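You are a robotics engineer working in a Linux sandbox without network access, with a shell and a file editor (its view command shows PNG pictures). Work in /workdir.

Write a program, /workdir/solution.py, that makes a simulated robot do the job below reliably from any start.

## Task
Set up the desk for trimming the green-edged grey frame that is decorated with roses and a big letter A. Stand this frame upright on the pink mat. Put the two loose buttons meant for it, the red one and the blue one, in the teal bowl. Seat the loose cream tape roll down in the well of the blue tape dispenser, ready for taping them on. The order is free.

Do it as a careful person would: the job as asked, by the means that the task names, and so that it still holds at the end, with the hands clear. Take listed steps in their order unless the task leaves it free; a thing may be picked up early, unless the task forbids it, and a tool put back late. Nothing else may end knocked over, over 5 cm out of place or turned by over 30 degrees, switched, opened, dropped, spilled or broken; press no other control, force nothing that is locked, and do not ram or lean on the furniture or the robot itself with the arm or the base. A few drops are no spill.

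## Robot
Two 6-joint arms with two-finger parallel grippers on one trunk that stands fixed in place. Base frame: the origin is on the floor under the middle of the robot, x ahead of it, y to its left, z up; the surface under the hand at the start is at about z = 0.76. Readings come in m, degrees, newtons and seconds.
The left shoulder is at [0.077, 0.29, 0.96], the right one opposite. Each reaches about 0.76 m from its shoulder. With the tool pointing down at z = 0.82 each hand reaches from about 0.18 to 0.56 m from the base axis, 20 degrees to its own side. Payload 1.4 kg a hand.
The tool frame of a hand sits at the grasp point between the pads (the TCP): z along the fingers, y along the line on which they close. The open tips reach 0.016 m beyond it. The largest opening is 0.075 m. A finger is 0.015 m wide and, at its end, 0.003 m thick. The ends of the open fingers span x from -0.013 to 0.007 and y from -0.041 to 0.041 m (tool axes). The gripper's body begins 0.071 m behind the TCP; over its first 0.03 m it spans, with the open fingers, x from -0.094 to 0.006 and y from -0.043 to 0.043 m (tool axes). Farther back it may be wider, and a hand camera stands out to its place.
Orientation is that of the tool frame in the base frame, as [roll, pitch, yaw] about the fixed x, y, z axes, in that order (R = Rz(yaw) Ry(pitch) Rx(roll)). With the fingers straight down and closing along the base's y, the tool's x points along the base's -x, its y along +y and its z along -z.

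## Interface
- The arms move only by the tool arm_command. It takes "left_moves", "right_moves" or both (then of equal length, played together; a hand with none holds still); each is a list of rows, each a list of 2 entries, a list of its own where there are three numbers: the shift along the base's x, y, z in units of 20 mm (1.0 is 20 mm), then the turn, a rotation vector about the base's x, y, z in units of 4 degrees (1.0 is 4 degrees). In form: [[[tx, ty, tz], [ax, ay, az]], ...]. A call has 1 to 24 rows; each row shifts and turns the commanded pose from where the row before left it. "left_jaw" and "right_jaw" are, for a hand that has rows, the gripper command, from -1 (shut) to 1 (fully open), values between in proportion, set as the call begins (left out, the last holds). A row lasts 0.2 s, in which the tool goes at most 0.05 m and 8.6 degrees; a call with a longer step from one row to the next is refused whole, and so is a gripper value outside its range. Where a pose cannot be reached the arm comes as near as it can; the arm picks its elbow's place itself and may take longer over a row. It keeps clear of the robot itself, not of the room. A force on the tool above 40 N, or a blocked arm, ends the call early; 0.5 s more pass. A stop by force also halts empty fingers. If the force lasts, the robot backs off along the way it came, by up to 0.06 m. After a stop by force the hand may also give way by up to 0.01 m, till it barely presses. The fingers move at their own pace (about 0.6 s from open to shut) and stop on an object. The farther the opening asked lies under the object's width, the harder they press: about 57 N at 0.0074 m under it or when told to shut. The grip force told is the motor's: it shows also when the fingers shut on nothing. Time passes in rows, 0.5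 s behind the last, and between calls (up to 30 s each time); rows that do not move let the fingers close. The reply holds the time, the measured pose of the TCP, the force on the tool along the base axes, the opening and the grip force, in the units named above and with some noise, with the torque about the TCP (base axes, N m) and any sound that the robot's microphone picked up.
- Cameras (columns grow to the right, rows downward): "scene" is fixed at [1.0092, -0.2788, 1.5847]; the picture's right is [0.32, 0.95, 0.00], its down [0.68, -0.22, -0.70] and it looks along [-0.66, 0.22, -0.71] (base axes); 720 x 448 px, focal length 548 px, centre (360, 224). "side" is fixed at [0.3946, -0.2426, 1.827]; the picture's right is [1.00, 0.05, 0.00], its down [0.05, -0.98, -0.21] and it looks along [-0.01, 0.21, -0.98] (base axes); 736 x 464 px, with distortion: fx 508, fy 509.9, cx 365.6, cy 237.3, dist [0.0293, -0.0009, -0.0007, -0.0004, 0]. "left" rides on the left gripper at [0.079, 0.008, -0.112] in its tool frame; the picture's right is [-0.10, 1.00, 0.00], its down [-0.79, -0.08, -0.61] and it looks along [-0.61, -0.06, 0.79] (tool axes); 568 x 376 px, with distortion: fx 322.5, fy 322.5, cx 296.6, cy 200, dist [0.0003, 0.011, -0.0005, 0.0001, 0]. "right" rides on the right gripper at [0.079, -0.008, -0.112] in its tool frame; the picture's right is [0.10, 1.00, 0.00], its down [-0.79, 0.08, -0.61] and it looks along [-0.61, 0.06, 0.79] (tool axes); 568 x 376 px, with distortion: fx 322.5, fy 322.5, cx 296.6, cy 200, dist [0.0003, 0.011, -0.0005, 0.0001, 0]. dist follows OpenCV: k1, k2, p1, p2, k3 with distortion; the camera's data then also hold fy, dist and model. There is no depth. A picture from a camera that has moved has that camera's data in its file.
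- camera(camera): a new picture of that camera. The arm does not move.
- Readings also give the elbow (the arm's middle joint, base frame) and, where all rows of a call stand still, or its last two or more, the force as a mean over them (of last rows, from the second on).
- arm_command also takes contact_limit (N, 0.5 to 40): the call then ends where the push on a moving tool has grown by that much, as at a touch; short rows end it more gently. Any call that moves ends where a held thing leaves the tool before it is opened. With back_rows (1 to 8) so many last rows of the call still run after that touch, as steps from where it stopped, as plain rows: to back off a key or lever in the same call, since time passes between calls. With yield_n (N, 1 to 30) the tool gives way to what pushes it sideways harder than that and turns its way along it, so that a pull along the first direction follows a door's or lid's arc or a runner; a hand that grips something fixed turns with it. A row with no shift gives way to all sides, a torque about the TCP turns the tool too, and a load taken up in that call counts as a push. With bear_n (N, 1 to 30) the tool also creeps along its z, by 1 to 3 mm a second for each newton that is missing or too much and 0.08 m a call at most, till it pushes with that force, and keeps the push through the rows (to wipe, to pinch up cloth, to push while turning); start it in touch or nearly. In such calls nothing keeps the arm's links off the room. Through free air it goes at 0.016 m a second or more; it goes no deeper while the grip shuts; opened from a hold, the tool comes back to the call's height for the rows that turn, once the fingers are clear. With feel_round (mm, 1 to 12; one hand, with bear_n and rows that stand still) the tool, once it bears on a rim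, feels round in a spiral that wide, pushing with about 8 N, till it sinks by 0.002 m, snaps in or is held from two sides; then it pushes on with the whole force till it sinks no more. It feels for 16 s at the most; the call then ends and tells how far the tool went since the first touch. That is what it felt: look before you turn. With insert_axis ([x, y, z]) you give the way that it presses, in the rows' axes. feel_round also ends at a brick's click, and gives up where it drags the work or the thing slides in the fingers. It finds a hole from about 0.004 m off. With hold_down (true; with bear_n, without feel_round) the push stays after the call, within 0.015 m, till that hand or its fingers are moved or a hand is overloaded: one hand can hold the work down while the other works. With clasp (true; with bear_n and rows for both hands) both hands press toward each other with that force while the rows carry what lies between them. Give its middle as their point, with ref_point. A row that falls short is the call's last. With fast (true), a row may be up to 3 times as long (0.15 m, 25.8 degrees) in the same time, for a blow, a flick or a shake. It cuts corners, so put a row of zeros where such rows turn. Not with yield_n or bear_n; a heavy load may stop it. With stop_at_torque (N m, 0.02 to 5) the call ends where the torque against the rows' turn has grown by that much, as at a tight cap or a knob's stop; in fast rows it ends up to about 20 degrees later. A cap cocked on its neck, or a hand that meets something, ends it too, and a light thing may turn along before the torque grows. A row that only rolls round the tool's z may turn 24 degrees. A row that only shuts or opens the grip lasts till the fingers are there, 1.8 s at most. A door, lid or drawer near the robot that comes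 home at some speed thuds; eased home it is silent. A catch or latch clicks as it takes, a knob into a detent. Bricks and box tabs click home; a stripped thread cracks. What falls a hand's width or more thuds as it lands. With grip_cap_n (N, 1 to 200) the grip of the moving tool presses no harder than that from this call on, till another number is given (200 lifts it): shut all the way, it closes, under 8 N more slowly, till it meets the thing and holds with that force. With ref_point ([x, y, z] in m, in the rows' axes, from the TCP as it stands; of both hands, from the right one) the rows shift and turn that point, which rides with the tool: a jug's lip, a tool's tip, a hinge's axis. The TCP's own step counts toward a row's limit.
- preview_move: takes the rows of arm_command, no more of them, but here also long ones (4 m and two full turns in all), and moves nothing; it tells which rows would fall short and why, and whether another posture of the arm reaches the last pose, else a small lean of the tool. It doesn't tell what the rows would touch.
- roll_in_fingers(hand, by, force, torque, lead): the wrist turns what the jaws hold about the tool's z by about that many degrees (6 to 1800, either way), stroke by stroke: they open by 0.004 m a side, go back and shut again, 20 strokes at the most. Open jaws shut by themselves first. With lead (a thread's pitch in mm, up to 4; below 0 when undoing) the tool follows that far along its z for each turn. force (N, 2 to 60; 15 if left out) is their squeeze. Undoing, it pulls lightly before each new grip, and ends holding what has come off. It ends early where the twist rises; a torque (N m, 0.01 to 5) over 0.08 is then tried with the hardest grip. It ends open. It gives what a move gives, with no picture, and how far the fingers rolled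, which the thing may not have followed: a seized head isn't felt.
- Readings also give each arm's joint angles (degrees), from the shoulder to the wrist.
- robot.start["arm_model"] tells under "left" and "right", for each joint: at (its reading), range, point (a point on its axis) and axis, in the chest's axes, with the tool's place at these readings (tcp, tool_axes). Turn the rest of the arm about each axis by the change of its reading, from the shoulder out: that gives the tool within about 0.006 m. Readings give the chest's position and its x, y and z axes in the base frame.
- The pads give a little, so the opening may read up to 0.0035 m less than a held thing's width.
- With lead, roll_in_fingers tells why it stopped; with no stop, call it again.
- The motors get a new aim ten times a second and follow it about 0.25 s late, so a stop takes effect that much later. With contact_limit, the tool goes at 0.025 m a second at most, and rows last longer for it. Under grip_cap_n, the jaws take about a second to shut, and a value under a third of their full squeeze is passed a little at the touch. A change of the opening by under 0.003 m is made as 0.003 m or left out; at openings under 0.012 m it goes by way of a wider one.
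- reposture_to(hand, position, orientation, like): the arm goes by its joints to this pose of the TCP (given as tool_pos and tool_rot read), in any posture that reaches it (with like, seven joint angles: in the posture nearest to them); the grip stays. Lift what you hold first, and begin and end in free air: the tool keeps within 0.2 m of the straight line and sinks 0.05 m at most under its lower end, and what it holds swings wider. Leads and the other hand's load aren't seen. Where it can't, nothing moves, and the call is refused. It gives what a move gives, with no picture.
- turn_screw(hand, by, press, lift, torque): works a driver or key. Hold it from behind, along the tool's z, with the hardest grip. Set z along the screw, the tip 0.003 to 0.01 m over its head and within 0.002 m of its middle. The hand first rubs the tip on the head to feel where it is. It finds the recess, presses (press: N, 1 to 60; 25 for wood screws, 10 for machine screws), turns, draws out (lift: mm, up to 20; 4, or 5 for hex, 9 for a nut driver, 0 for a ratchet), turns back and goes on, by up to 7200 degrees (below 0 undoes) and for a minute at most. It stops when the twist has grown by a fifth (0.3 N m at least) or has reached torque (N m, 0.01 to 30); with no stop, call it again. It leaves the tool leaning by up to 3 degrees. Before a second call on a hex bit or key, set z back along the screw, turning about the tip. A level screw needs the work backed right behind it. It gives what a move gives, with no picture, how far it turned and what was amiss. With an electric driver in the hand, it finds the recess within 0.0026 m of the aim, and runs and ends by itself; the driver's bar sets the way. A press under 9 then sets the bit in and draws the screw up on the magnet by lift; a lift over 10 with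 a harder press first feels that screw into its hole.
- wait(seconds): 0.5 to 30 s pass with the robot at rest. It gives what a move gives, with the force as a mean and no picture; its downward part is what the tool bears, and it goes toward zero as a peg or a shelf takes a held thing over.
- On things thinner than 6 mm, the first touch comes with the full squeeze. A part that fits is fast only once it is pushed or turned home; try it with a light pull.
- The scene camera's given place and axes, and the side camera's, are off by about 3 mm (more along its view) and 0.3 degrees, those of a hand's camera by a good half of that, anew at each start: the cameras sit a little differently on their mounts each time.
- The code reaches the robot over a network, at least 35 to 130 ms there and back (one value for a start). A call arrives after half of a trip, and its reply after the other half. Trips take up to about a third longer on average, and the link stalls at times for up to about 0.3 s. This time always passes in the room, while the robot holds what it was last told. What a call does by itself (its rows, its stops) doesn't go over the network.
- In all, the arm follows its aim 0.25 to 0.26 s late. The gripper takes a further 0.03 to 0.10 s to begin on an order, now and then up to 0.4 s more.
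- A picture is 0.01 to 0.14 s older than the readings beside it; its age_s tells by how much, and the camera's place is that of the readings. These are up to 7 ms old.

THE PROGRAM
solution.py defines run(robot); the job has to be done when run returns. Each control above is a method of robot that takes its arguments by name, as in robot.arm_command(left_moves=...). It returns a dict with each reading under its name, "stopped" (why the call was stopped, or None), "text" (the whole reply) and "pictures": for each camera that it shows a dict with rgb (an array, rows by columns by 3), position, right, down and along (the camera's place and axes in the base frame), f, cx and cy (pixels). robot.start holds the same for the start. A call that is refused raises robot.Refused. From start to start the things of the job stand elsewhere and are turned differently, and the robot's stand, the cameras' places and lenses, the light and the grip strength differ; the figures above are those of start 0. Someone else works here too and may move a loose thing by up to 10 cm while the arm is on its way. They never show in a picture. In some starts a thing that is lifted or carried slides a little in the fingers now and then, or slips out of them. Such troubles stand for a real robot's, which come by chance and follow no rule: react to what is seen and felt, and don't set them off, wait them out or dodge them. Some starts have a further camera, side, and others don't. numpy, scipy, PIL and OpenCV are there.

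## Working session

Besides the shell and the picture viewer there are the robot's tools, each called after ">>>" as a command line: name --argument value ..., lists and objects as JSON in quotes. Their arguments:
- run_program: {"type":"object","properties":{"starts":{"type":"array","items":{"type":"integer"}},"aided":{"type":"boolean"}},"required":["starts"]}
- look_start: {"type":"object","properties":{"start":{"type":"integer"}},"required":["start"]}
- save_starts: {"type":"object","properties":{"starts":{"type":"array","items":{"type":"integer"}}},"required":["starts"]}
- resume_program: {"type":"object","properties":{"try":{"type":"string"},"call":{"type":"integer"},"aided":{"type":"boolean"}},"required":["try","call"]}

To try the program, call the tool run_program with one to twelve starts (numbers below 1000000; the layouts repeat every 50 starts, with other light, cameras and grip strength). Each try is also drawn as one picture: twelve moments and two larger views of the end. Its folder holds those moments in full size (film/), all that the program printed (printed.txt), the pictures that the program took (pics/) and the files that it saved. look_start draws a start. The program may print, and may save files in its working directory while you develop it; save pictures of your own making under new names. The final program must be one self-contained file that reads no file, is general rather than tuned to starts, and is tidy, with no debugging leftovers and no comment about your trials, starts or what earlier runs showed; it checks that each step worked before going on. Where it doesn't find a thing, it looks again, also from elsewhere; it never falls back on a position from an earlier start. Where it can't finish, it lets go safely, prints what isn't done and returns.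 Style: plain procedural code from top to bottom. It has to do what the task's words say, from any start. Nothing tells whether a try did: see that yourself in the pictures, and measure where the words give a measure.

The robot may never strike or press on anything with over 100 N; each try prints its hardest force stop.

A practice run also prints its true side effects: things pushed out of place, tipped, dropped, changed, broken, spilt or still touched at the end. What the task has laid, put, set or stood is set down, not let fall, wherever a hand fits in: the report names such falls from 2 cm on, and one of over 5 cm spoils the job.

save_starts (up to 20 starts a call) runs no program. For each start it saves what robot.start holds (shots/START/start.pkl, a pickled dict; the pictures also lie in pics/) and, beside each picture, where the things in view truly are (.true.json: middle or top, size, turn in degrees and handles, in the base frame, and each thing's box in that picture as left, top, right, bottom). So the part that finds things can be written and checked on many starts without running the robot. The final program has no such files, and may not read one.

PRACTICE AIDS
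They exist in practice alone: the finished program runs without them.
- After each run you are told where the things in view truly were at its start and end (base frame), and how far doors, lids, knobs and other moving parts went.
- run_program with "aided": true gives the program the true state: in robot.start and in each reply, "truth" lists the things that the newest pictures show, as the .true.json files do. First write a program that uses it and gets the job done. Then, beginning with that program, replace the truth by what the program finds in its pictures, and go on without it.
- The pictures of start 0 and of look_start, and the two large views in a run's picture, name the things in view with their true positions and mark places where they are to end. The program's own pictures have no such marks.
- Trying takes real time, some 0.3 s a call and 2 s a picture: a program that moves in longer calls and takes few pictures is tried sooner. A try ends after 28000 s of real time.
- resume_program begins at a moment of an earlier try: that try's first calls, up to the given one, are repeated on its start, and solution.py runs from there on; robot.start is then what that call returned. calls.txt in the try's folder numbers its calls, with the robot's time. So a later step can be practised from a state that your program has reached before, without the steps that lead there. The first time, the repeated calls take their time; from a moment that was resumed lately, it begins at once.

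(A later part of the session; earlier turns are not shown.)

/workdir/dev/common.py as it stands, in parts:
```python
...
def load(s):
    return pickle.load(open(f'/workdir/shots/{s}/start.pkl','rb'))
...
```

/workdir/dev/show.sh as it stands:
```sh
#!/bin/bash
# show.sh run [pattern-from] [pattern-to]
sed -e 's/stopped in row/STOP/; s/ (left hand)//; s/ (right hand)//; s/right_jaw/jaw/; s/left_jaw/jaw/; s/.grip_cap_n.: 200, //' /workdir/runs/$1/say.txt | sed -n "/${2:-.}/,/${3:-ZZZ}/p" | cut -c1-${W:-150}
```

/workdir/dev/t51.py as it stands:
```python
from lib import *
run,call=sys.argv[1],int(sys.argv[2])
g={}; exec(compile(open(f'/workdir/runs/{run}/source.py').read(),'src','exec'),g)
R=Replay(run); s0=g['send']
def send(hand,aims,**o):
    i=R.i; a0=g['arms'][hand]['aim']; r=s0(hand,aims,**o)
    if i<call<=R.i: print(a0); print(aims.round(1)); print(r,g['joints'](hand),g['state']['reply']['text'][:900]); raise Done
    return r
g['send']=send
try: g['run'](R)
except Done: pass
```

View /workdir/tmp/m.png

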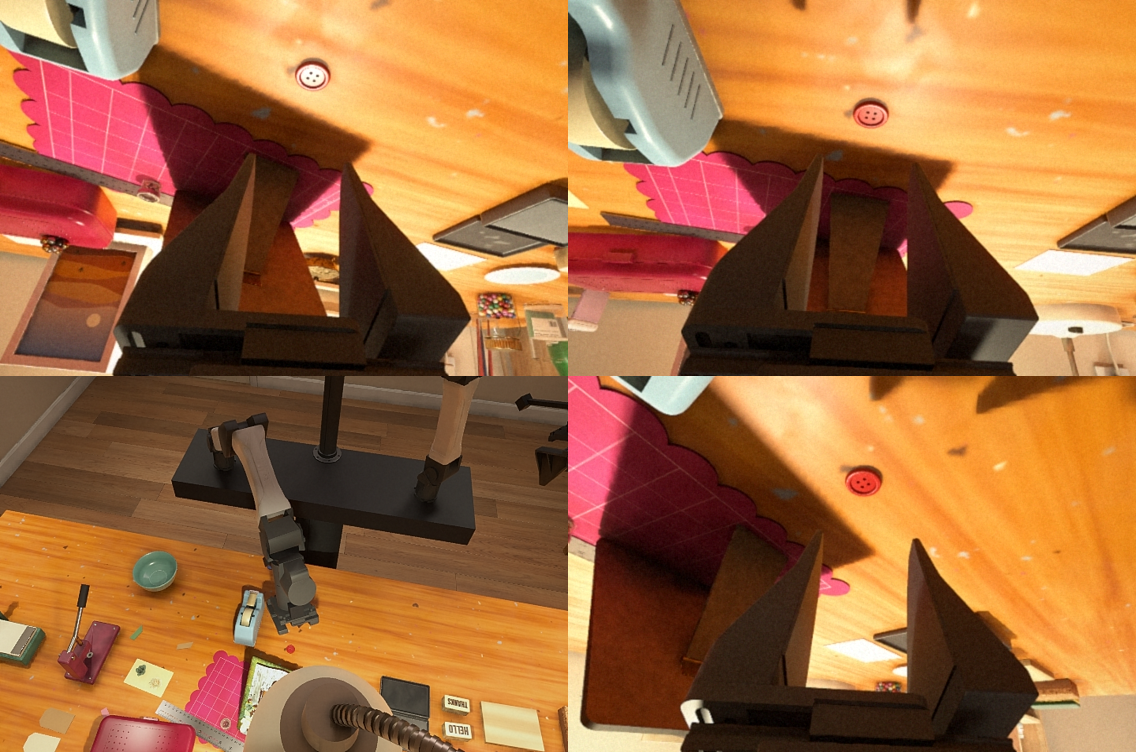

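View /workdir/tmp/m2.png

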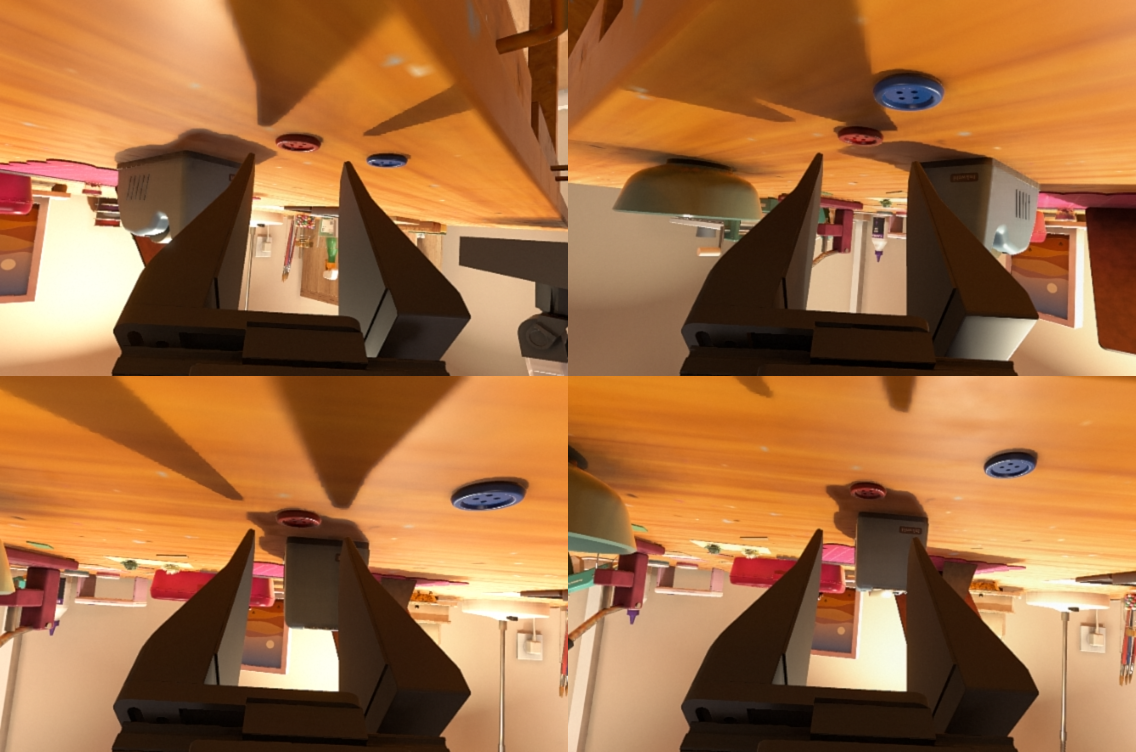

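```bash
cd /workdir/dev; ./show.sh 018_start38 'PLAN frame' | grep -v 'pic#' | head -62 | cut -c1-140; echo; ./show.sh 018_start37 'PLAN red' | head -10 | cut -c1-140
```

```text
PLAN frame right final 4.9 place [0.612 0.156 0.762] skew [0. 0. 0.] q [ 35.  48.  77.  24.  27. -12.] [26. 68. 44.  4. 52. 28.]
  #149 t=218.7 r n=1 {'jaw': 0.5466666666666669} [0.5613, -0.2296, 0.8485] F [6.4, 1.8, 0.1] gap 0.0581 0.1  
  #150 t=223.5 r n=20  [0.4058, 0.052, 0.904] F [1.3, -0.2, 1.7] gap 0.0581 0.1  
  #153 t=224.6 r n=1  [0.4057, 0.052, 0.9039] F [1.0, -1.5, 1.1] gap 0.0581 0.0  
refit frame [346.7 139.6 829. ] yaw -88 err [-3.3 -2.4  0. ] -0.5 [1.48 1.48] False
  #155 t=226.9 r n=7  [0.3947, 0.077, 0.9001] F [6.8, 1.7, 0.1] gap 0.0581 0.0  
  #156 t=228.8 r n=7  [0.3836, 0.1039, 0.8935] F [3.6, 0.4, 0.2] gap 0.0581 0.0  
  #159 t=229.8 r n=1  [0.3835, 0.104, 0.8935] F [3.5, 1.7, -0.6] gap 0.0581 0.1  
refit frame [348.2 138.5 829. ] yaw -88 err [-1.8 -3.5  0. ] 0.4 [1.31 1.31] False
  #161 t=231.8 r n=2 {'jaw': -1.0} [0.3821, 0.1041, 0.8947] F [-0.1, -1.5, -0.5] gap 0.0213 57.9  
took frame right
  #162 t=233.8 r n=7  [0.3834, 0.1006, 0.9114] F [-0.7, 0.7, -4.2] gap 0.0213 57.1  
  #163 t=236.1 r n=14  [0.4392, 0.1162, 0.9443] F [1.7, 0.1, 0.4] gap 0.0 43.1 STOP 4: the held thing left the tool; the commanded pose is n
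TRAVEL FAILED ('right', array([26.812, 66.561, 40.107,  9.158, 52.755, 28.898]), 0.13)
  #164 t=239.7 r n=12  [0.6053, 0.1062, 0.9325] F [-8.1, -3.5, -0.7] gap 0.0 44.0  
setback
  #165 t=241.0 r n=2 {'jaw': 0.5466666666666669} [0.6068, 0.1069, 0.9328] F [-0.4, -0.1, -0.2] gap 0.0578 0.1  
  #166 t=243.6 r n=10  [0.5898, 0.0573, 0.9502] F [2.1, 1.6, -0.2] gap 0.0578 0.0  
  #167 t=249.0 r n=24  [0.2305, -0.5031, 1.1301] F [-1.0, 0.6, -3.2] gap 0.0578 0.1  
  #168 t=253.2 l n=18  [0.3731, 0.3013, 1.1188] F [1.0, 2.3, 1.4] gap 0.0749 0.1  
  #170 t=259.0 l n=24  [0.3103, 0.086, 1.0696] F [-2.7, 4.2, -4.0] gap 0.0749 0.1  
  #172 t=264.3 l n=21  [0.3038, 0.2655, 1.1102] F [0.0, -1.5, 2.6] gap 0.0749 0.1  
  #174 t=270.2 l n=24  [0.2433, 0.4862, 1.1245] F [-1.1, 0.4, -1.1] gap 0.0749 0.0  
  #175 t=271.6 l n=4  [0.2315, 0.5045, 1.1292] F [-0.1, -2.0, -3.0] gap 0.0749 0.1  
  #176 t=275.8 r n=18  [0.3755, -0.3009, 1.1154] F [0.0, -2.2, 2.0] gap 0.0578 0.1  
  #178 t=281.6 r n=24  [0.3101, -0.0862, 1.0698] F [-2.3, -2.6, -3.3] gap 0.0578 0.1  
  #180 t=286.9 r n=21  [0.3038, -0.2653, 1.1089] F [0.5, 2.7, 1.9] gap 0.0578 0.0  
  #182 t=292.8 r n=24  [0.2424, -0.4874, 1.1237] F [1.1, 1.1, 0.3] gap 0.0578 0.1  
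  #183 t=294.2 r n=4  [0.2316, -0.5039, 1.1285] F [0.8, 1.4, -0.5] gap 0.0578 0.1  
find frame [374.1 130.  829. ] yaw -84 err [-4.9 -3.   0. ] 0.3 [1.54]
find dispenser [497.6 -10.3 788. ] yaw 45 [1.39 1.59]
find bowl [ 558.1 -235.8  783. ] yaw 0 err [-5.9 -4.8  0. ] [2.01 2.21]
find roll [503.5  -4.6 794.4] yaw 135 err [-4.5 -3.6 -0.6] 0.0 [1.12 2.06]
find red button [ 560.  -235.7  769. ] yaw 0 err [-3.  -2.7  0. ] [0.91 1.38]
find blue button [ 560.3 -235.5  769. ] yaw 0 err [-2.7 -2.5  0. ] [0.57 2.26]
PLAN frame right final 4.4 place [0.596 0.14  0.762] skew [0. 0. 0.] q [ 31.  49.  87. -11.  20.   8.] [ 38.  46. 101. -49. 100.  48.]
  #186 t=304.7 r n=1 {'jaw': 0.5466666666666669} [0.2315, -0.5041, 1.1286] F [0.4, 1.3, -1.5] gap 0.0578 0.1  
  #187 t=310.1 r n=24  [0.4671, -0.0028, 0.9162] F [-5.7, -1.0, 1.5] gap 0.0578 0.1  
  #188 t=311.4 r n=4  [0.433, 0.0431, 0.8971] F [0.2, -0.1, 2.2] gap 0.0578 0.1  
  #191 t=312.6 r n=1  [0.4329, 0.0432, 0.897] F [1.1, -0.2, 0.5] gap 0.0578 0.0  
refit frame [374.2 128.8 829. ] yaw -83 err [-4.8 -4.2  0. ] 1.3 [1.34 1.34] False
  #193 t=314.9 r n=6  [0.4243, 0.0698, 0.8957] F [0.7, -1.3, 1.6] gap 0.0578 0.1  
  #194 t=316.8 r n=7  [0.4148, 0.0965, 0.8931] F [-1.6, -0.2, 1.1] gap 0.0578 0.0  
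  #197 t=317.8 r n=1  [0.4148, 0.0966, 0.8931] F [-0.5, -1.2, 2.1] gap 0.0578 0.0  
refit frame [373.8 127.7 829. ] yaw -82 err [-5.2 -5.3  0. ] 2.4 [1.18 1.19] False
  #199 t=319.6 r n=2 {'jaw': -1.0} [0.4142, 0.0969, 0.8936] F [-2.3, -2.0, 2.4] gap 0.0213 57.0  
took frame right
  #200 t=321.6 r n=7  [0.4151, 0.0947, 0.9122] F [-1.1, 0.4, -5.1] gap 0.0213 57.2  
  #201 t=327.6 r n=24  [0.5481, 0.0908, 0.9212] F [2.3, 1.4, 0.4] gap 0.0213 57.4  
  #202 t=328.4 r n=1  [0.5481, 0.0908, 0.921] F [0.3, 0.1, 0.5] gap 0.0213 57.2  
  #203 t=329.2 r n=1  [0.5481, 0.0908, 0.921] F [0.6, -0.5, 0.7] gap 0.0213 56.9  
regauge frame [592.1 130.9 839.8] yaw -162 err [-2.9 -3.1  3.8] -0.9 [1.   1.27] [ -5.3  -3.6   0.5  26.4 -14.9   7.5]
  #207 t=331.8 r n=6  [0.551, 0.0947, 0.9166] F [-4.3, -3.3, 0.0] gap 0.0213 57.3  
  #208 t=333.3 r n=5  [0.5511, 0.098, 0.9137] F [-4.1, -3.9, 1.3] gap 0.0213 56.6  
  #209 t=334.9 r n=5  [0.5528, 0.0973, 0.9123] F [-0.9, -0.5, 2.1] gap 0.0213 57.1  
  #210 t=336.3 r n=4  [0.5525, 0.0973, 0.912] F [0.1, -0.3, 2.1] gap 0.0213 56.8  
down 1.5
  #211 t=337.5 r n=2 {'jaw': 0.5466666666666669} [0.5532, 0.098, 0.9158] F [0.6, 0.6, 2.2] gap 0.0581 0.0  
  #212 t=340.3 r n=11  [0.5113, 0.0708, 0.9391] F [4.4, 1.7, -1.9] gap 0.0581 0.0  
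  #213 t=341.1 r n=1  [0.5113, 0.0708, 0.939] F [2.7, 2.3, -2.4] gap 0.0581 0.0  
refit frame [597.4 142.8 831. ] yaw -161 err [-3.6 -3.2  0. ] -1.9 [1.3  1.27] False
  #217 t=347.2 r n=24  [0.2358, -0.5013, 1.1477] F [4.3, -0.6, 1.9] gap 0.0581 0.1  

PLAN red button right final 6.9 place [ 0.477 -0.386  0.776] skew [0. 0. 0.] q [ 41.  48.  82.  49.  90. -77.] [ -6.  42.  91.  47.  90. -94
  #109 t=169.9 r n=1 {'jaw': 0.06666666666666665} [0.5744, -0.027, 0.9429] F [4.0, 2.4, -1.0] gap 0.04 0.1  
  #110 t=175.5 r n=24  [0.4512, -0.035, 0.8686] F [-5.8, -6.7, -1.9] gap 0.04 0.1  
  #111 t=178.5 r n=12  [0.4214, -0.0418, 0.8522] F [-1.6, -2.7, 0.2] gap 0.04 0.0  
TRAVEL FAILED ('right', array([ 41.157,  43.421,  78.111,  57.866,  89.647, -76.911]))
setback
  #112 t=180.9 r n=9  [0.4244, -0.0433, 0.9041] F [-2.9, -2.3, -0.7] gap 0.04 0.1  
PLAN red button right final 6.9 place [ 0.477 -0.386  0.776] skew [0. 0. 0.] q [ 41.  48.  82.  49.  90. -77.] [ -6.  42.  91.  47.  90. -94
  #113 t=182.0 r n=1 {'jaw': 0.06666666666666665} [0.4244, -0.0432, 0.9041] F [-2.6, -1.7, -1.9] gap 0.04 0.0  
  #114 t=183.8 r n=6  [0.4129, -0.0433, 0.8324] F [4.3, 4.2, -1.2] gap 0.04 0.0  
```

```bash
cd /workdir/dev; python3 t47.py 018_start37 96 114 2>&1 | cut -c1-150; python3 - <<'EOF'
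import pickle
s,log=pickle.load(open('/workdir/runs/018_start37/log.pkl','rb'))
for i in (110,111): print([l for l in log[i-1][2]['text'].split('\n') if not l.startswith(('left','chest'))]); print(log[i-1][1]['right_moves'][:2])
s,log=pickle.load(open('/workdir/runs/018_start38/log.pkl','rb'))
print([l for l in log[162][2]['text'].split('\n') if not l.startswith(('left','chest'))])
EOF
python3 t51.py 018_start37 110 | head -42
```

```text
96 1 da [  0.0   0.0   0.0   0.0   0.0   0.0] dq [  0.0   0.0   0.0   0.0   0.0   0.0] a-q [ -0.1  -0.2   0.3  -3.2   1.1   0.5] p [600.6 -35.7 903.8]
100 7 da [ -1.1  -1.8   2.7  -7.6  -2.9  -1.8] dq [ -1.0  -0.1   2.7  -7.8  -1.9  -1.6] a-q [ -0.2  -1.9   0.3  -3.0   0.1   0.3] p [611.3 -35.7 907.0
101 7 da [ -0.0   2.1   1.5  -2.0  -0.0  -0.0] dq [ -0.1   0.2   1.1  -1.5  -0.1   0.0] a-q [ -0.1  -0.0   0.7  -3.5   0.2   0.3] p [611.0 -36.5 901.3
102 5 da [  0.2   0.9   0.9  -1.8   0.2   0.2] dq [  0.1   0.7   1.1  -1.6   0.0   0.0] a-q [ -0.0   0.2   0.4  -3.7   0.4   0.5] p [609.5 -36.3 892.7
103 2 da [  0.0   0.0   0.0   0.0   0.0   0.0] dq [  0.0   0.0   0.0  -2.7   0.1   0.1] a-q [ -0.0   0.2   0.4  -1.0   0.3   0.4] p [615.8 -33.1 901.5
104 11 da [  3.6 -11.8   9.8  -0.4   3.6   2.3] dq [  3.5 -10.8   9.7  -0.7   3.5   2.6] a-q [  0.1  -0.8   0.6  -0.7   0.4   0.1] p [574.8 -27.0 943.
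105 1 da [  0.0   0.0   0.0   0.0   0.0   0.0] dq [  0.0   0.0   0.0   0.0   0.0   0.0] a-q [  0.1  -0.8   0.6  -0.7   0.4   0.1] p [574.8 -27.0 943.5
109 1 da [  0.0   0.0   0.0   0.0   0.0   0.0] dq [  0.0   0.0   0.4  -0.6   0.0  -0.2] a-q [  0.1  -0.8   0.2  -0.1   0.4   0.3] p [574.4 -27.0 942.9
110 24 da [  4.8   8.7 -18.9  49.6 -29.2 -103.5] dq [  4.7   7.1 -18.1  49.0 -28.5 -102.9] a-q [  0.2   0.8  -0.6   0.5  -0.3  -0.3] p [451.2 -35.0 86
111 12 da [  2.1   9.0 -12.6  25.3  -6.4 -48.5] dq [  2.2   9.2 -12.9  25.5  -6.3 -48.5] a-q [  0.1   0.6  -0.3   0.3  -0.4  -0.3] p [421.4 -41.8 852.
112 9 da [ -0.5  -0.6 -11.9  12.4   0.1  -0.6] dq [ -0.3  -0.3 -11.3  12.1   0.0  -0.9] a-q [ -0.1   0.3  -0.9   0.6  -0.4  -0.1] p [424.4 -43.3 904.1
113 1 da [  0.0   0.0   0.0   0.0   0.0   0.0] dq [  0.0   0.0   0.0   0.0   0.0   0.0] a-q [ -0.1   0.3  -0.9   0.6  -0.4  -0.1] p [424.4 -43.2 904.1
114 6 da [  1.8  -4.2  23.8 -23.1   2.3  -0.6] dq [  1.6  -3.1  22.2 -21.8   1.8  -0.2] a-q [  0.0  -0.8   0.7  -0.7   0.2  -0.4] p [412.9 -43.3 832.4
[-50.5  -9.1  78.9  80.8  89.7  -0.6]
['time: 175.5', 'right_tool_pos: [0.4512, -0.035, 0.8686]', 'right_tool_rot: [-167.3, 15.5, -113.4]', 'right_contact_force: [-5.8, -6.7, -1.9]', 'right_torque: [0.01, -0.06, -0.06]', 'right_finger_gap: 0.04', 'right_grasp_force: 0.1', 'right_joint angles: [37.9, 38.3, 0.0, 79.4, 42.7, 93.9, -27.5]', 'right_elbow: [0.2051, -0.187, 1.167]', "right joints allow a turn about the tool's z of: [150.0, -90.0]"]
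[[[-0.016683557525920545, 0.1754645940057628, 0.15938570021257203], [-0.231728853661409, 0.036937749985868684, 0.3982321631887431]], [[-0.15514244397604737, 0.17976929238043246, 0.09961636550763209], [-0.6179610832600516, 0.17894931027058897, 0.6532807128564371]]]
['time: 178.5', 'right_tool_pos: [0.4214, -0.0418, 0.8522]', 'right_tool_rot: [177.3, 1.8, -64.0]', 'right_contact_force: [-1.6, -2.7, 0.2]', 'right_torque: [0.01, -0.07, -0.03]', 'right_finger_gap: 0.04', 'right_grasp_force: 0.0', 'right_joint angles: [40.1, 47.5, 0.0, 66.5, 68.2, 87.6, -76.0]', 'right_elbow: [0.224, -0.162, 1.1381]', "right joints allow a turn about the tool's z of: [200.0, -40.0]"]
[[[-0.14822043520008876, -0.10069500164483422, -0.09254135338949698], [-0.5271272489323173, 0.35863927899576076, 1.2319145344543516]], [[-0.14431952055810326, -0.08767917661167135, -0.08749787934509423], [-0.4898034206065731, 0.3706311442190583, 1.2437048108883706]]]
['time: 236.1', 'right_tool_pos: [0.4392, 0.1162, 0.9443]', 'right_tool_rot: [122.5, 42.1, -146.7]', 'right_contact_force: [1.7, 0.1, 0.4]', 'right_torque: [0.02, -0.03, -0.01]', 'right_finger_gap: 0.0', 'right_grasp_force: 43.1', 'right_joint angles: [33.2, 49.1, 0.0, 63.4, 25.5, 32.4, -0.1]', 'right_elbow: [0.244, -0.18, 1.1331]', "right joints allow a turn about the tool's z of: [120.0, -120.0]", 'stopped in row 4 (right hand): the held thing left the tool; the commanded pose is now the measured one']
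[ 33.261  30.918  98.21   -3.635 121.979  75.567]
[[ 33.4  30.8  97.4  -3.  121.2  73.9]
 [ 33.6  30.6  96.5  -1.5 120.2  70.7]
 [ 34.   30.2  95.4   0.9 119.   66.1]
 [ 34.5  29.8  94.3   3.2 117.9  61.4]
 [ 34.9  29.4  93.2   5.6 116.7  56.7]
 [ 35.2  29.6  92.4   7.6 115.6  52.3]
 [ 35.4  30.9  92.    9.  114.7  48.4]
 [ 35.7  31.4  91.6  10.6 113.7  44.1]
 [ 36.   31.9  91.3  12.2 112.7  39.7]
 [ 36.2  32.3  90.9  13.9 111.7  35.3]
 [ 36.5  32.7  90.5  15.5 110.7  30.9]
 [ 36.8  33.2  90.1  17.1 109.6  26.4]
 [ 37.   33.6  89.7  18.8 108.6  22. ]
 [ 37.3  34.   89.3  20.5 107.6  17.5]
 [ 37.6  34.5  88.9  22.1 106.5  13. ]
 [ 37.8  34.9  88.5  23.8 105.5   8.5]
 [ 38.1  35.3  88.1  25.5 104.4   4. ]
 [ 38.4  35.8  87.7  27.1 103.4  -0.5]
 [ 38.7  36.2  87.3  28.8 102.3  -5.1]
 [ 38.9  36.7  86.8  30.5 101.2  -9.6]
 [ 39.2  37.1  86.4  32.2 100.2 -14.2]
 [ 39.5  37.5  86.   33.9  99.1 -18.8]
 [ 39.7  38.1  85.4  35.9  98.3 -23.6]
 [ 39.8  38.6  84.7  37.9  97.5 -28.4]
 [ 40.   39.2  84.   39.9  96.7 -33.1]
 [ 40.1  39.7  83.3  41.9  95.9 -38. ]
 [ 40.3  40.3  82.7  43.9  95.1 -42.8]
 [ 40.4  40.8  82.   45.9  94.2 -47.6]
 [ 40.6  41.4  81.3  47.9  93.4 -52.5]
 [ 40.7  41.9  80.6  50.   92.6 -57.4]
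 [ 40.9  42.5  79.9  52.   91.8 -62.3]
 [ 41.   43.1  79.2  54.1  91.  -67.3]
 [ 41.2  43.6  78.5  56.1  90.1 -72.2]
 [ 41.3  44.   78.   57.5  89.6 -75.5]
 [ 41.4  44.2  77.8  58.2  89.3 -77.2]
 [ 41.4  44.2  77.8  58.2  89.3 -77.2]]
False [ 40.1  47.5  66.5  68.2  87.6 -76. ] time: 178.5
left_tool_pos: [0.2312, 0.5038, 1.1282]
left_tool_rot: [-179.6, 29.7, -129.6]
left_contact_force: [0.1, 0.1, -0.3]
left_torque: [0.01, 0.05, -0.02]
```

```bash
cd /workdir/dev; wc -l src/*.py; cat src/p1.py
```

```text
  281 src/p1.py
  233 src/p2.py
  260 src/p3.py
   63 src/p4.py
   25 src/p4a.py
  229 src/p5.py
  460 src/p6.py
 1551 total
"""Stand the decorated frame on the pink mat, seat the tape roll, put two buttons in the bowl.

Places are kept in the frame of the scene camera. Each picture of a hand's camera is laid onto the
wood grain that this camera sees, which tells where the hand truly is. Things are found by fitting
simple models of their colours and edges to the pictures.
"""
import cv2
import numpy as np
from scipy import ndimage
from scipy.spatial import cKDTree
from scipy.spatial.transform import Rotation

DESK = 0.76
X, Y, Z = np.eye(3)
SIDE = {"left": 1.0, "right": -1.0}
OTHER = {"left": "right", "right": "left"}
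state = {}
arms = {}
things = {}
rng = np.random.default_rng(0)


# ---------------------------------------------------------------- geometry

def unit(v):
    return v / np.linalg.norm(v, axis=-1, keepdims=True)


def pose(rotation=np.eye(3), place=(0.0, 0.0, 0.0)):
    """4 x 4 poses from rotations and places, with any leading axes."""
    shape = np.broadcast_shapes(np.shape(rotation)[:-2], np.shape(place)[:-1])
    T = np.zeros(shape + (4, 4))
    T[..., :3, :3], T[..., :3, 3], T[..., 3, 3] = rotation, place, 1
    return T


def shift(by):
    return pose(place=by)


def twist(x):
    """Poses from a shift (m) and a rotation vector (rad)."""
    x = np.asarray(x, float)
    rotation = Rotation.from_rotvec(x.reshape(-1, 6)[:, 3:]).as_matrix()
    return pose(rotation.reshape(x.shape[:-1] + (3, 3)), x[..., :3])


def untwist(T):
    turns = Rotation.from_matrix(T[..., :3, :3].reshape(-1, 3, 3)).as_rotvec()
    return np.concatenate([T[..., :3, 3], turns.reshape(T.shape[:-2] + (3,))], -1)


def turn(axis, degrees):
    vector = np.radians(degrees)[..., None] * axis
    return twist(np.concatenate([0 * vector, vector], -1))


def inverse(T):
    rotation = np.swapaxes(T[..., :3, :3], -1, -2)
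    return pose(rotation, -(rotation @ T[..., :3, 3:])[..., 0])


def difference(T, base):
    """The shift and the rotation vector, in base axes, that lead from the pose base to T."""
    return np.concatenate([T[..., :3, 3] - base[:3, 3], untwist(T @ inverse(base))[..., 3:]], -1)


def carry(T, points):
    return points @ np.swapaxes(T[..., :3, :3], -1, -2) + T[..., None, :3, 3]


def standing(x, y, yaw):
    return shift(np.stack(np.broadcast_arrays(x, y, DESK), -1)) @ turn(Z, yaw)


def block(*axes):
    return np.stack(np.meshgrid(*axes, indexing="ij"), -1).reshape(-1, len(axes))


def span(low, high, step):
    return np.linspace(low, high, int(round((high - low) / step)) + 1)


# ---------------------------------------------------------------- the arms

UPPER_ARM, FOREARM, WRIST, HAND, CRANK, BEND = 0.264, 0.2522, 0.0739, 0.1664, 0.044, np.radians(13.76)
LOW = np.array([-148.0, -88, 24, -88, 2, -118])
HIGH = np.array([173.0, 118, 175, 88, 178, 118])
PARK = np.array([-50.0, -10, 80, 80, 90, 0])


def arm_plane(azimuth, pitch):
    """A direction in the arm's upright plane, pitched from straight up, and that plane's normal."""
    out = np.stack([np.cos(azimuth), np.sin(azimuth), 0 * azimuth], -1)
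    return np.sin(pitch)[..., None] * out + np.cos(pitch)[..., None] * Z, np.cross(Z, out)


def shoulder(hand):
    return np.array([0.06, 0.3 * SIDE[hand], 0.96])


def chain(hand, q):
    """Tool pose, elbow and wrist at the joint angles q."""
    side, q = SIDE[hand], np.radians(q)
    azimuth, pitch = -side * q[..., 0], q[..., 1:4].sum(-1)
    along, normal = arm_plane(azimuth, pitch)
    across = np.cross(normal, along)
    elbow = shoulder(hand) + 0.02 * np.cross(normal, Z) + UPPER_ARM * arm_plane(azimuth, q[..., 1])[0]
    wrist = elbow + FOREARM * arm_plane(azimuth, q[..., 1] + q[..., 2] - BEND)[0]
    swing, roll = side * (q[..., 4:5] - np.pi / 2), -side * q[..., 5:6]
    z = np.cos(swing) * along + np.sin(swing) * normal
    x = np.cos(roll) * across + np.sin(roll) * np.cross(z, across)
    tool = pose(np.stack([x, np.cross(z, x), z], -1), wrist + WRIST * along + HAND * z + CRANK * x)
    return tool, elbow, wrist


def solve_joints(hand, T):
    """Joint angles for the tool pose T, NaN where it is out of reach."""
    side, x, z = SIDE[hand], T[..., :3, 0], T[..., :3, 2]
    v = T[..., :3, 3] - HAND * z - CRANK * x - shoulder(hand)
    azimuth = np.arctan2(v[..., 1], v[..., 0])
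    pitch = np.arctan2(z[..., 0] * np.cos(azimuth) + z[..., 1] * np.sin(azimuth), z[..., 2]) % (2 * np.pi)
    along, normal = arm_plane(azimuth, pitch)
    across = np.cross(normal, along)
    out, up = np.hypot(v[..., 0], v[..., 1]) - 0.02 - WRIST * np.sin(pitch), v[..., 2] - WRIST * np.cos(pitch)
    cosine = (out**2 + up**2 - UPPER_ARM**2 - FOREARM**2) / (2 * UPPER_ARM * FOREARM)
    elbow = np.arccos(np.where(np.abs(cosine) < 1, cosine, np.nan))
    lift = np.arctan2(out, up) - np.arctan2(FOREARM * np.sin(elbow), UPPER_ARM + FOREARM * np.cos(elbow))
    swing = np.arcsin(np.clip((z * normal).sum(-1), -1, 1))
    roll = np.arctan2((x * np.cross(z, across)).sum(-1), (x * across).sum(-1))
    return np.degrees(np.stack([-side * azimuth, lift, elbow + BEND, pitch - lift - elbow - BEND,
                                np.pi / 2 + side * swing, -side * roll], -1))


def margin(q):
    """Degrees left to the nearest joint limit."""
    return np.nan_to_num(np.minimum(q - LOW, HIGH - q).min(-1), nan=-99.0)


# How far an arm may lie off its readings: six joint offsets, a twist of the whole arm about the
# middle of the desk, and a twist of the tool that holds only near the present posture.
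ERROR_SPREAD = np.array([1.5, 1.5, 2, 3, 2.5, 2] + [0.007] * 2 + [0.004] + [0.007] * 3 + [0.0015] * 3 + [0.005] * 3)
MIDDLE = shift([0.45, 0, DESK])


def true_pose(hand, q, error=None):
    error = arms[hand]["error"] if error is None else error
    whole = MIDDLE @ twist(error[..., 6:12]) @ inverse(MIDDLE)
    return whole @ chain(hand, q + error[..., :6])[0] @ twist(error[..., 12:])


def joints_for(hand, T):
    """The joint readings at which the tool truly has the pose T."""
    error = arms[hand]["error"]
    whole = MIDDLE @ twist(error[6:12]) @ inverse(MIDDLE)
    return solve_joints(hand, inverse(whole) @ T @ inverse(twist(error[12:]))) - error[:6]


def joints(hand):
    return np.array(state["reply"][hand + "_joint angles"])[[0, 1, 3, 4, 5, 6]]


def tool(hand):
    return true_pose(hand, joints(hand))


def gap(hand):
    return state["reply"][hand + "_finger_gap"]


def send(hand, aims, **options):
    """Play a list of joint aims as rows. False if the arm did not get through them."""
    arm = arms[hand]
    for first in range(0, len(aims), 24):
        part = aims[first:first + 24]
        T = chain(hand, np.vstack([arm["aim"], part]))[0]
        shifts = np.diff(T[:, :3, 3], axis=0) / 0.02
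        turns = np.degrees(untwist(T[1:] @ inverse(T[:-1]))[:, 3:]) / 4
        rows = np.stack([shifts, turns], 1).tolist()
        state["reply"] = state["robot"].arm_command(**{hand + "_moves": rows}, **options)
        arm["aim"] = part[-1]
        if state["reply"]["stopped"] or np.abs(joints(hand) - arm["aim"]).max() > 7:
            arm["aim"], arm["drag"] = joints(hand), np.zeros(6)
            return False
    return True


def friction(q):
    """Degrees by which the joints trail their aims; the shoulder trails more as it reaches out."""
    return np.array([0.2, 0.48 + 0.007 * max(q[1], 0), 0.33, 0.33, 0.35, 0.3])


def follow(hand, path, speed, exact=False):
    """Go through these joint readings, easing in and out and leading each joint by its friction.

    With exact, whatever else now lies between aim and reading is taken to last.
    """
    arm = arms[hand]
    path = np.vstack([joints(hand), path])
    path = np.vstack([np.linspace(a, b, 12, endpoint=False) for a, b in zip(path, path[1:])] + [path[-1]])
    offset, drags = arm["aim"] - path[0] - arm["drag"], [arm["drag"]]
    for q, change in zip(path, np.diff(path, axis=0)):
        drags.append(np.clip(drags[-1] + 3 * change, -friction(q), friction(q)))
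    aims = path + drags + offset * np.linspace(1, float(exact), len(path))[:, None]
    T = chain(hand, aims)[0]
    steps = untwist(inverse(T[:-1]) @ T[1:])
    length = np.maximum(np.linalg.norm(steps[:, :3], axis=1), 0.33 * np.linalg.norm(steps[:, 3:], axis=1))
    done = np.r_[0, np.cumsum(length + 1e-9)]
    count = int(done[-1] / (0.2 * speed)) + 3
    pace = np.minimum(np.minimum(np.arange(count), np.arange(count)[::-1]) + 1, 3)
    marks = np.r_[np.cumsum(pace) / pace.sum(), 1] * done[-1]
    arm["drag"] = drags[-1]
    return send(hand, np.stack([np.interp(marks, done, column) for column in aims.T], 1))


def line(hand, start, end, count=6):
    """Joint readings along the straight way between two tool poses."""
    part = np.linspace(0, 1, count + 1)[1:, None]
    T = start @ twist(part * untwist(inverse(start) @ end))
    return joints_for(hand, T)


def slide(hand, end, speed=0.05, exact=True):
    path = line(hand, tool(hand), end)
    return margin(path).min() > -3 and follow(hand, np.clip(path, LOW - 3, HIGH), speed, exact)


def trim(hand, goal, tolerance, tries=5):
    """Correct the tool's pose. A small miss across the desk is left to the wrist, which sticks least."""
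    for _ in range(tries):
        q, T = joints(hand), tool(hand)
        miss = difference(goal, T)
        if np.linalg.norm(miss * [1, 1, 1, 0.08, 0.08, 0.12]) > tolerance + 0.0045:
            moved = slide(hand, goal)
        elif np.hypot(*miss[:2]) > tolerance:
            wrist = np.eye(6)[3:5]
            slope = (true_pose(hand, q + wrist) - T)[:, :3, 3] * [1, 1, 0.3]
            moved = follow(hand, [q + 0.75 * (miss[:3] * [1, 1, 0.3]) @ np.linalg.pinv(slope) @ wrist], 0.05, exact=True)
        else:
            break
        if not moved:
            break
    return np.linalg.norm(difference(goal, tool(hand))[:3]) < tolerance + 0.006


def sink(hand, goal, beyond=0.0):
    """Lower the tool in short steps to the goal's place, and up to beyond further, till it bears on something.

    Gives the height over the goal at which it ends.
    """
    lowest, lag = goal[2, 3] - beyond, 0.0
    for _ in range(12):
        T = tool(hand)
        height = max(T[2, 3] - 0.01, lowest)
        if T[2, 3] < lowest + 0.0015 or not slide(hand, pose(T[:3, :3], np.r_[goal[:2, 3], height]), 0.04):
            break
        lag += tool(hand)[2, 3] - height
        if lag > 0.012 or (lag > 0.003 and state["reply"][hand + "_contact_force"][2] > 3.8):
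            break
    return tool(hand)[2, 3] - goal[2, 3]


def steer(hand, place, point=np.zeros(3), gain=0.8):
    """Take a point that rides with the tool to the height of a place, and most of the way toward it across the desk.

    The arm only goes straight down or up. The rest is left to the wrist, which sticks least.
    """
    q, T = joints(hand), tool(hand)
    ways = np.vstack([(solve_joints(hand, shift(-0.004 * Z) @ chain(hand, q)[0]) - q), np.eye(6)[3:5]])
    here = carry(T, point[None])[0]
    slope = carry(true_pose(hand, q + ways), point[None])[:, 0] - here
    amounts = np.linalg.solve(slope @ slope.T + 0.0006**2 * np.diag([0, 1, 1]), slope @ ((place - here) * [gain, gain, 1]))
    amounts[0] *= place[2] < here[2] - 0.001
    return follow(hand, [q + amounts @ ways], 0.04, exact=True)


def set_fingers(hand, opening, rows=1, **options):
    options[hand + "_jaw"] = float(np.clip(opening / 0.0375 - 1, -1, 1))
    return send(hand, np.tile(arms[hand]["aim"], (rows, 1)), **options)
```

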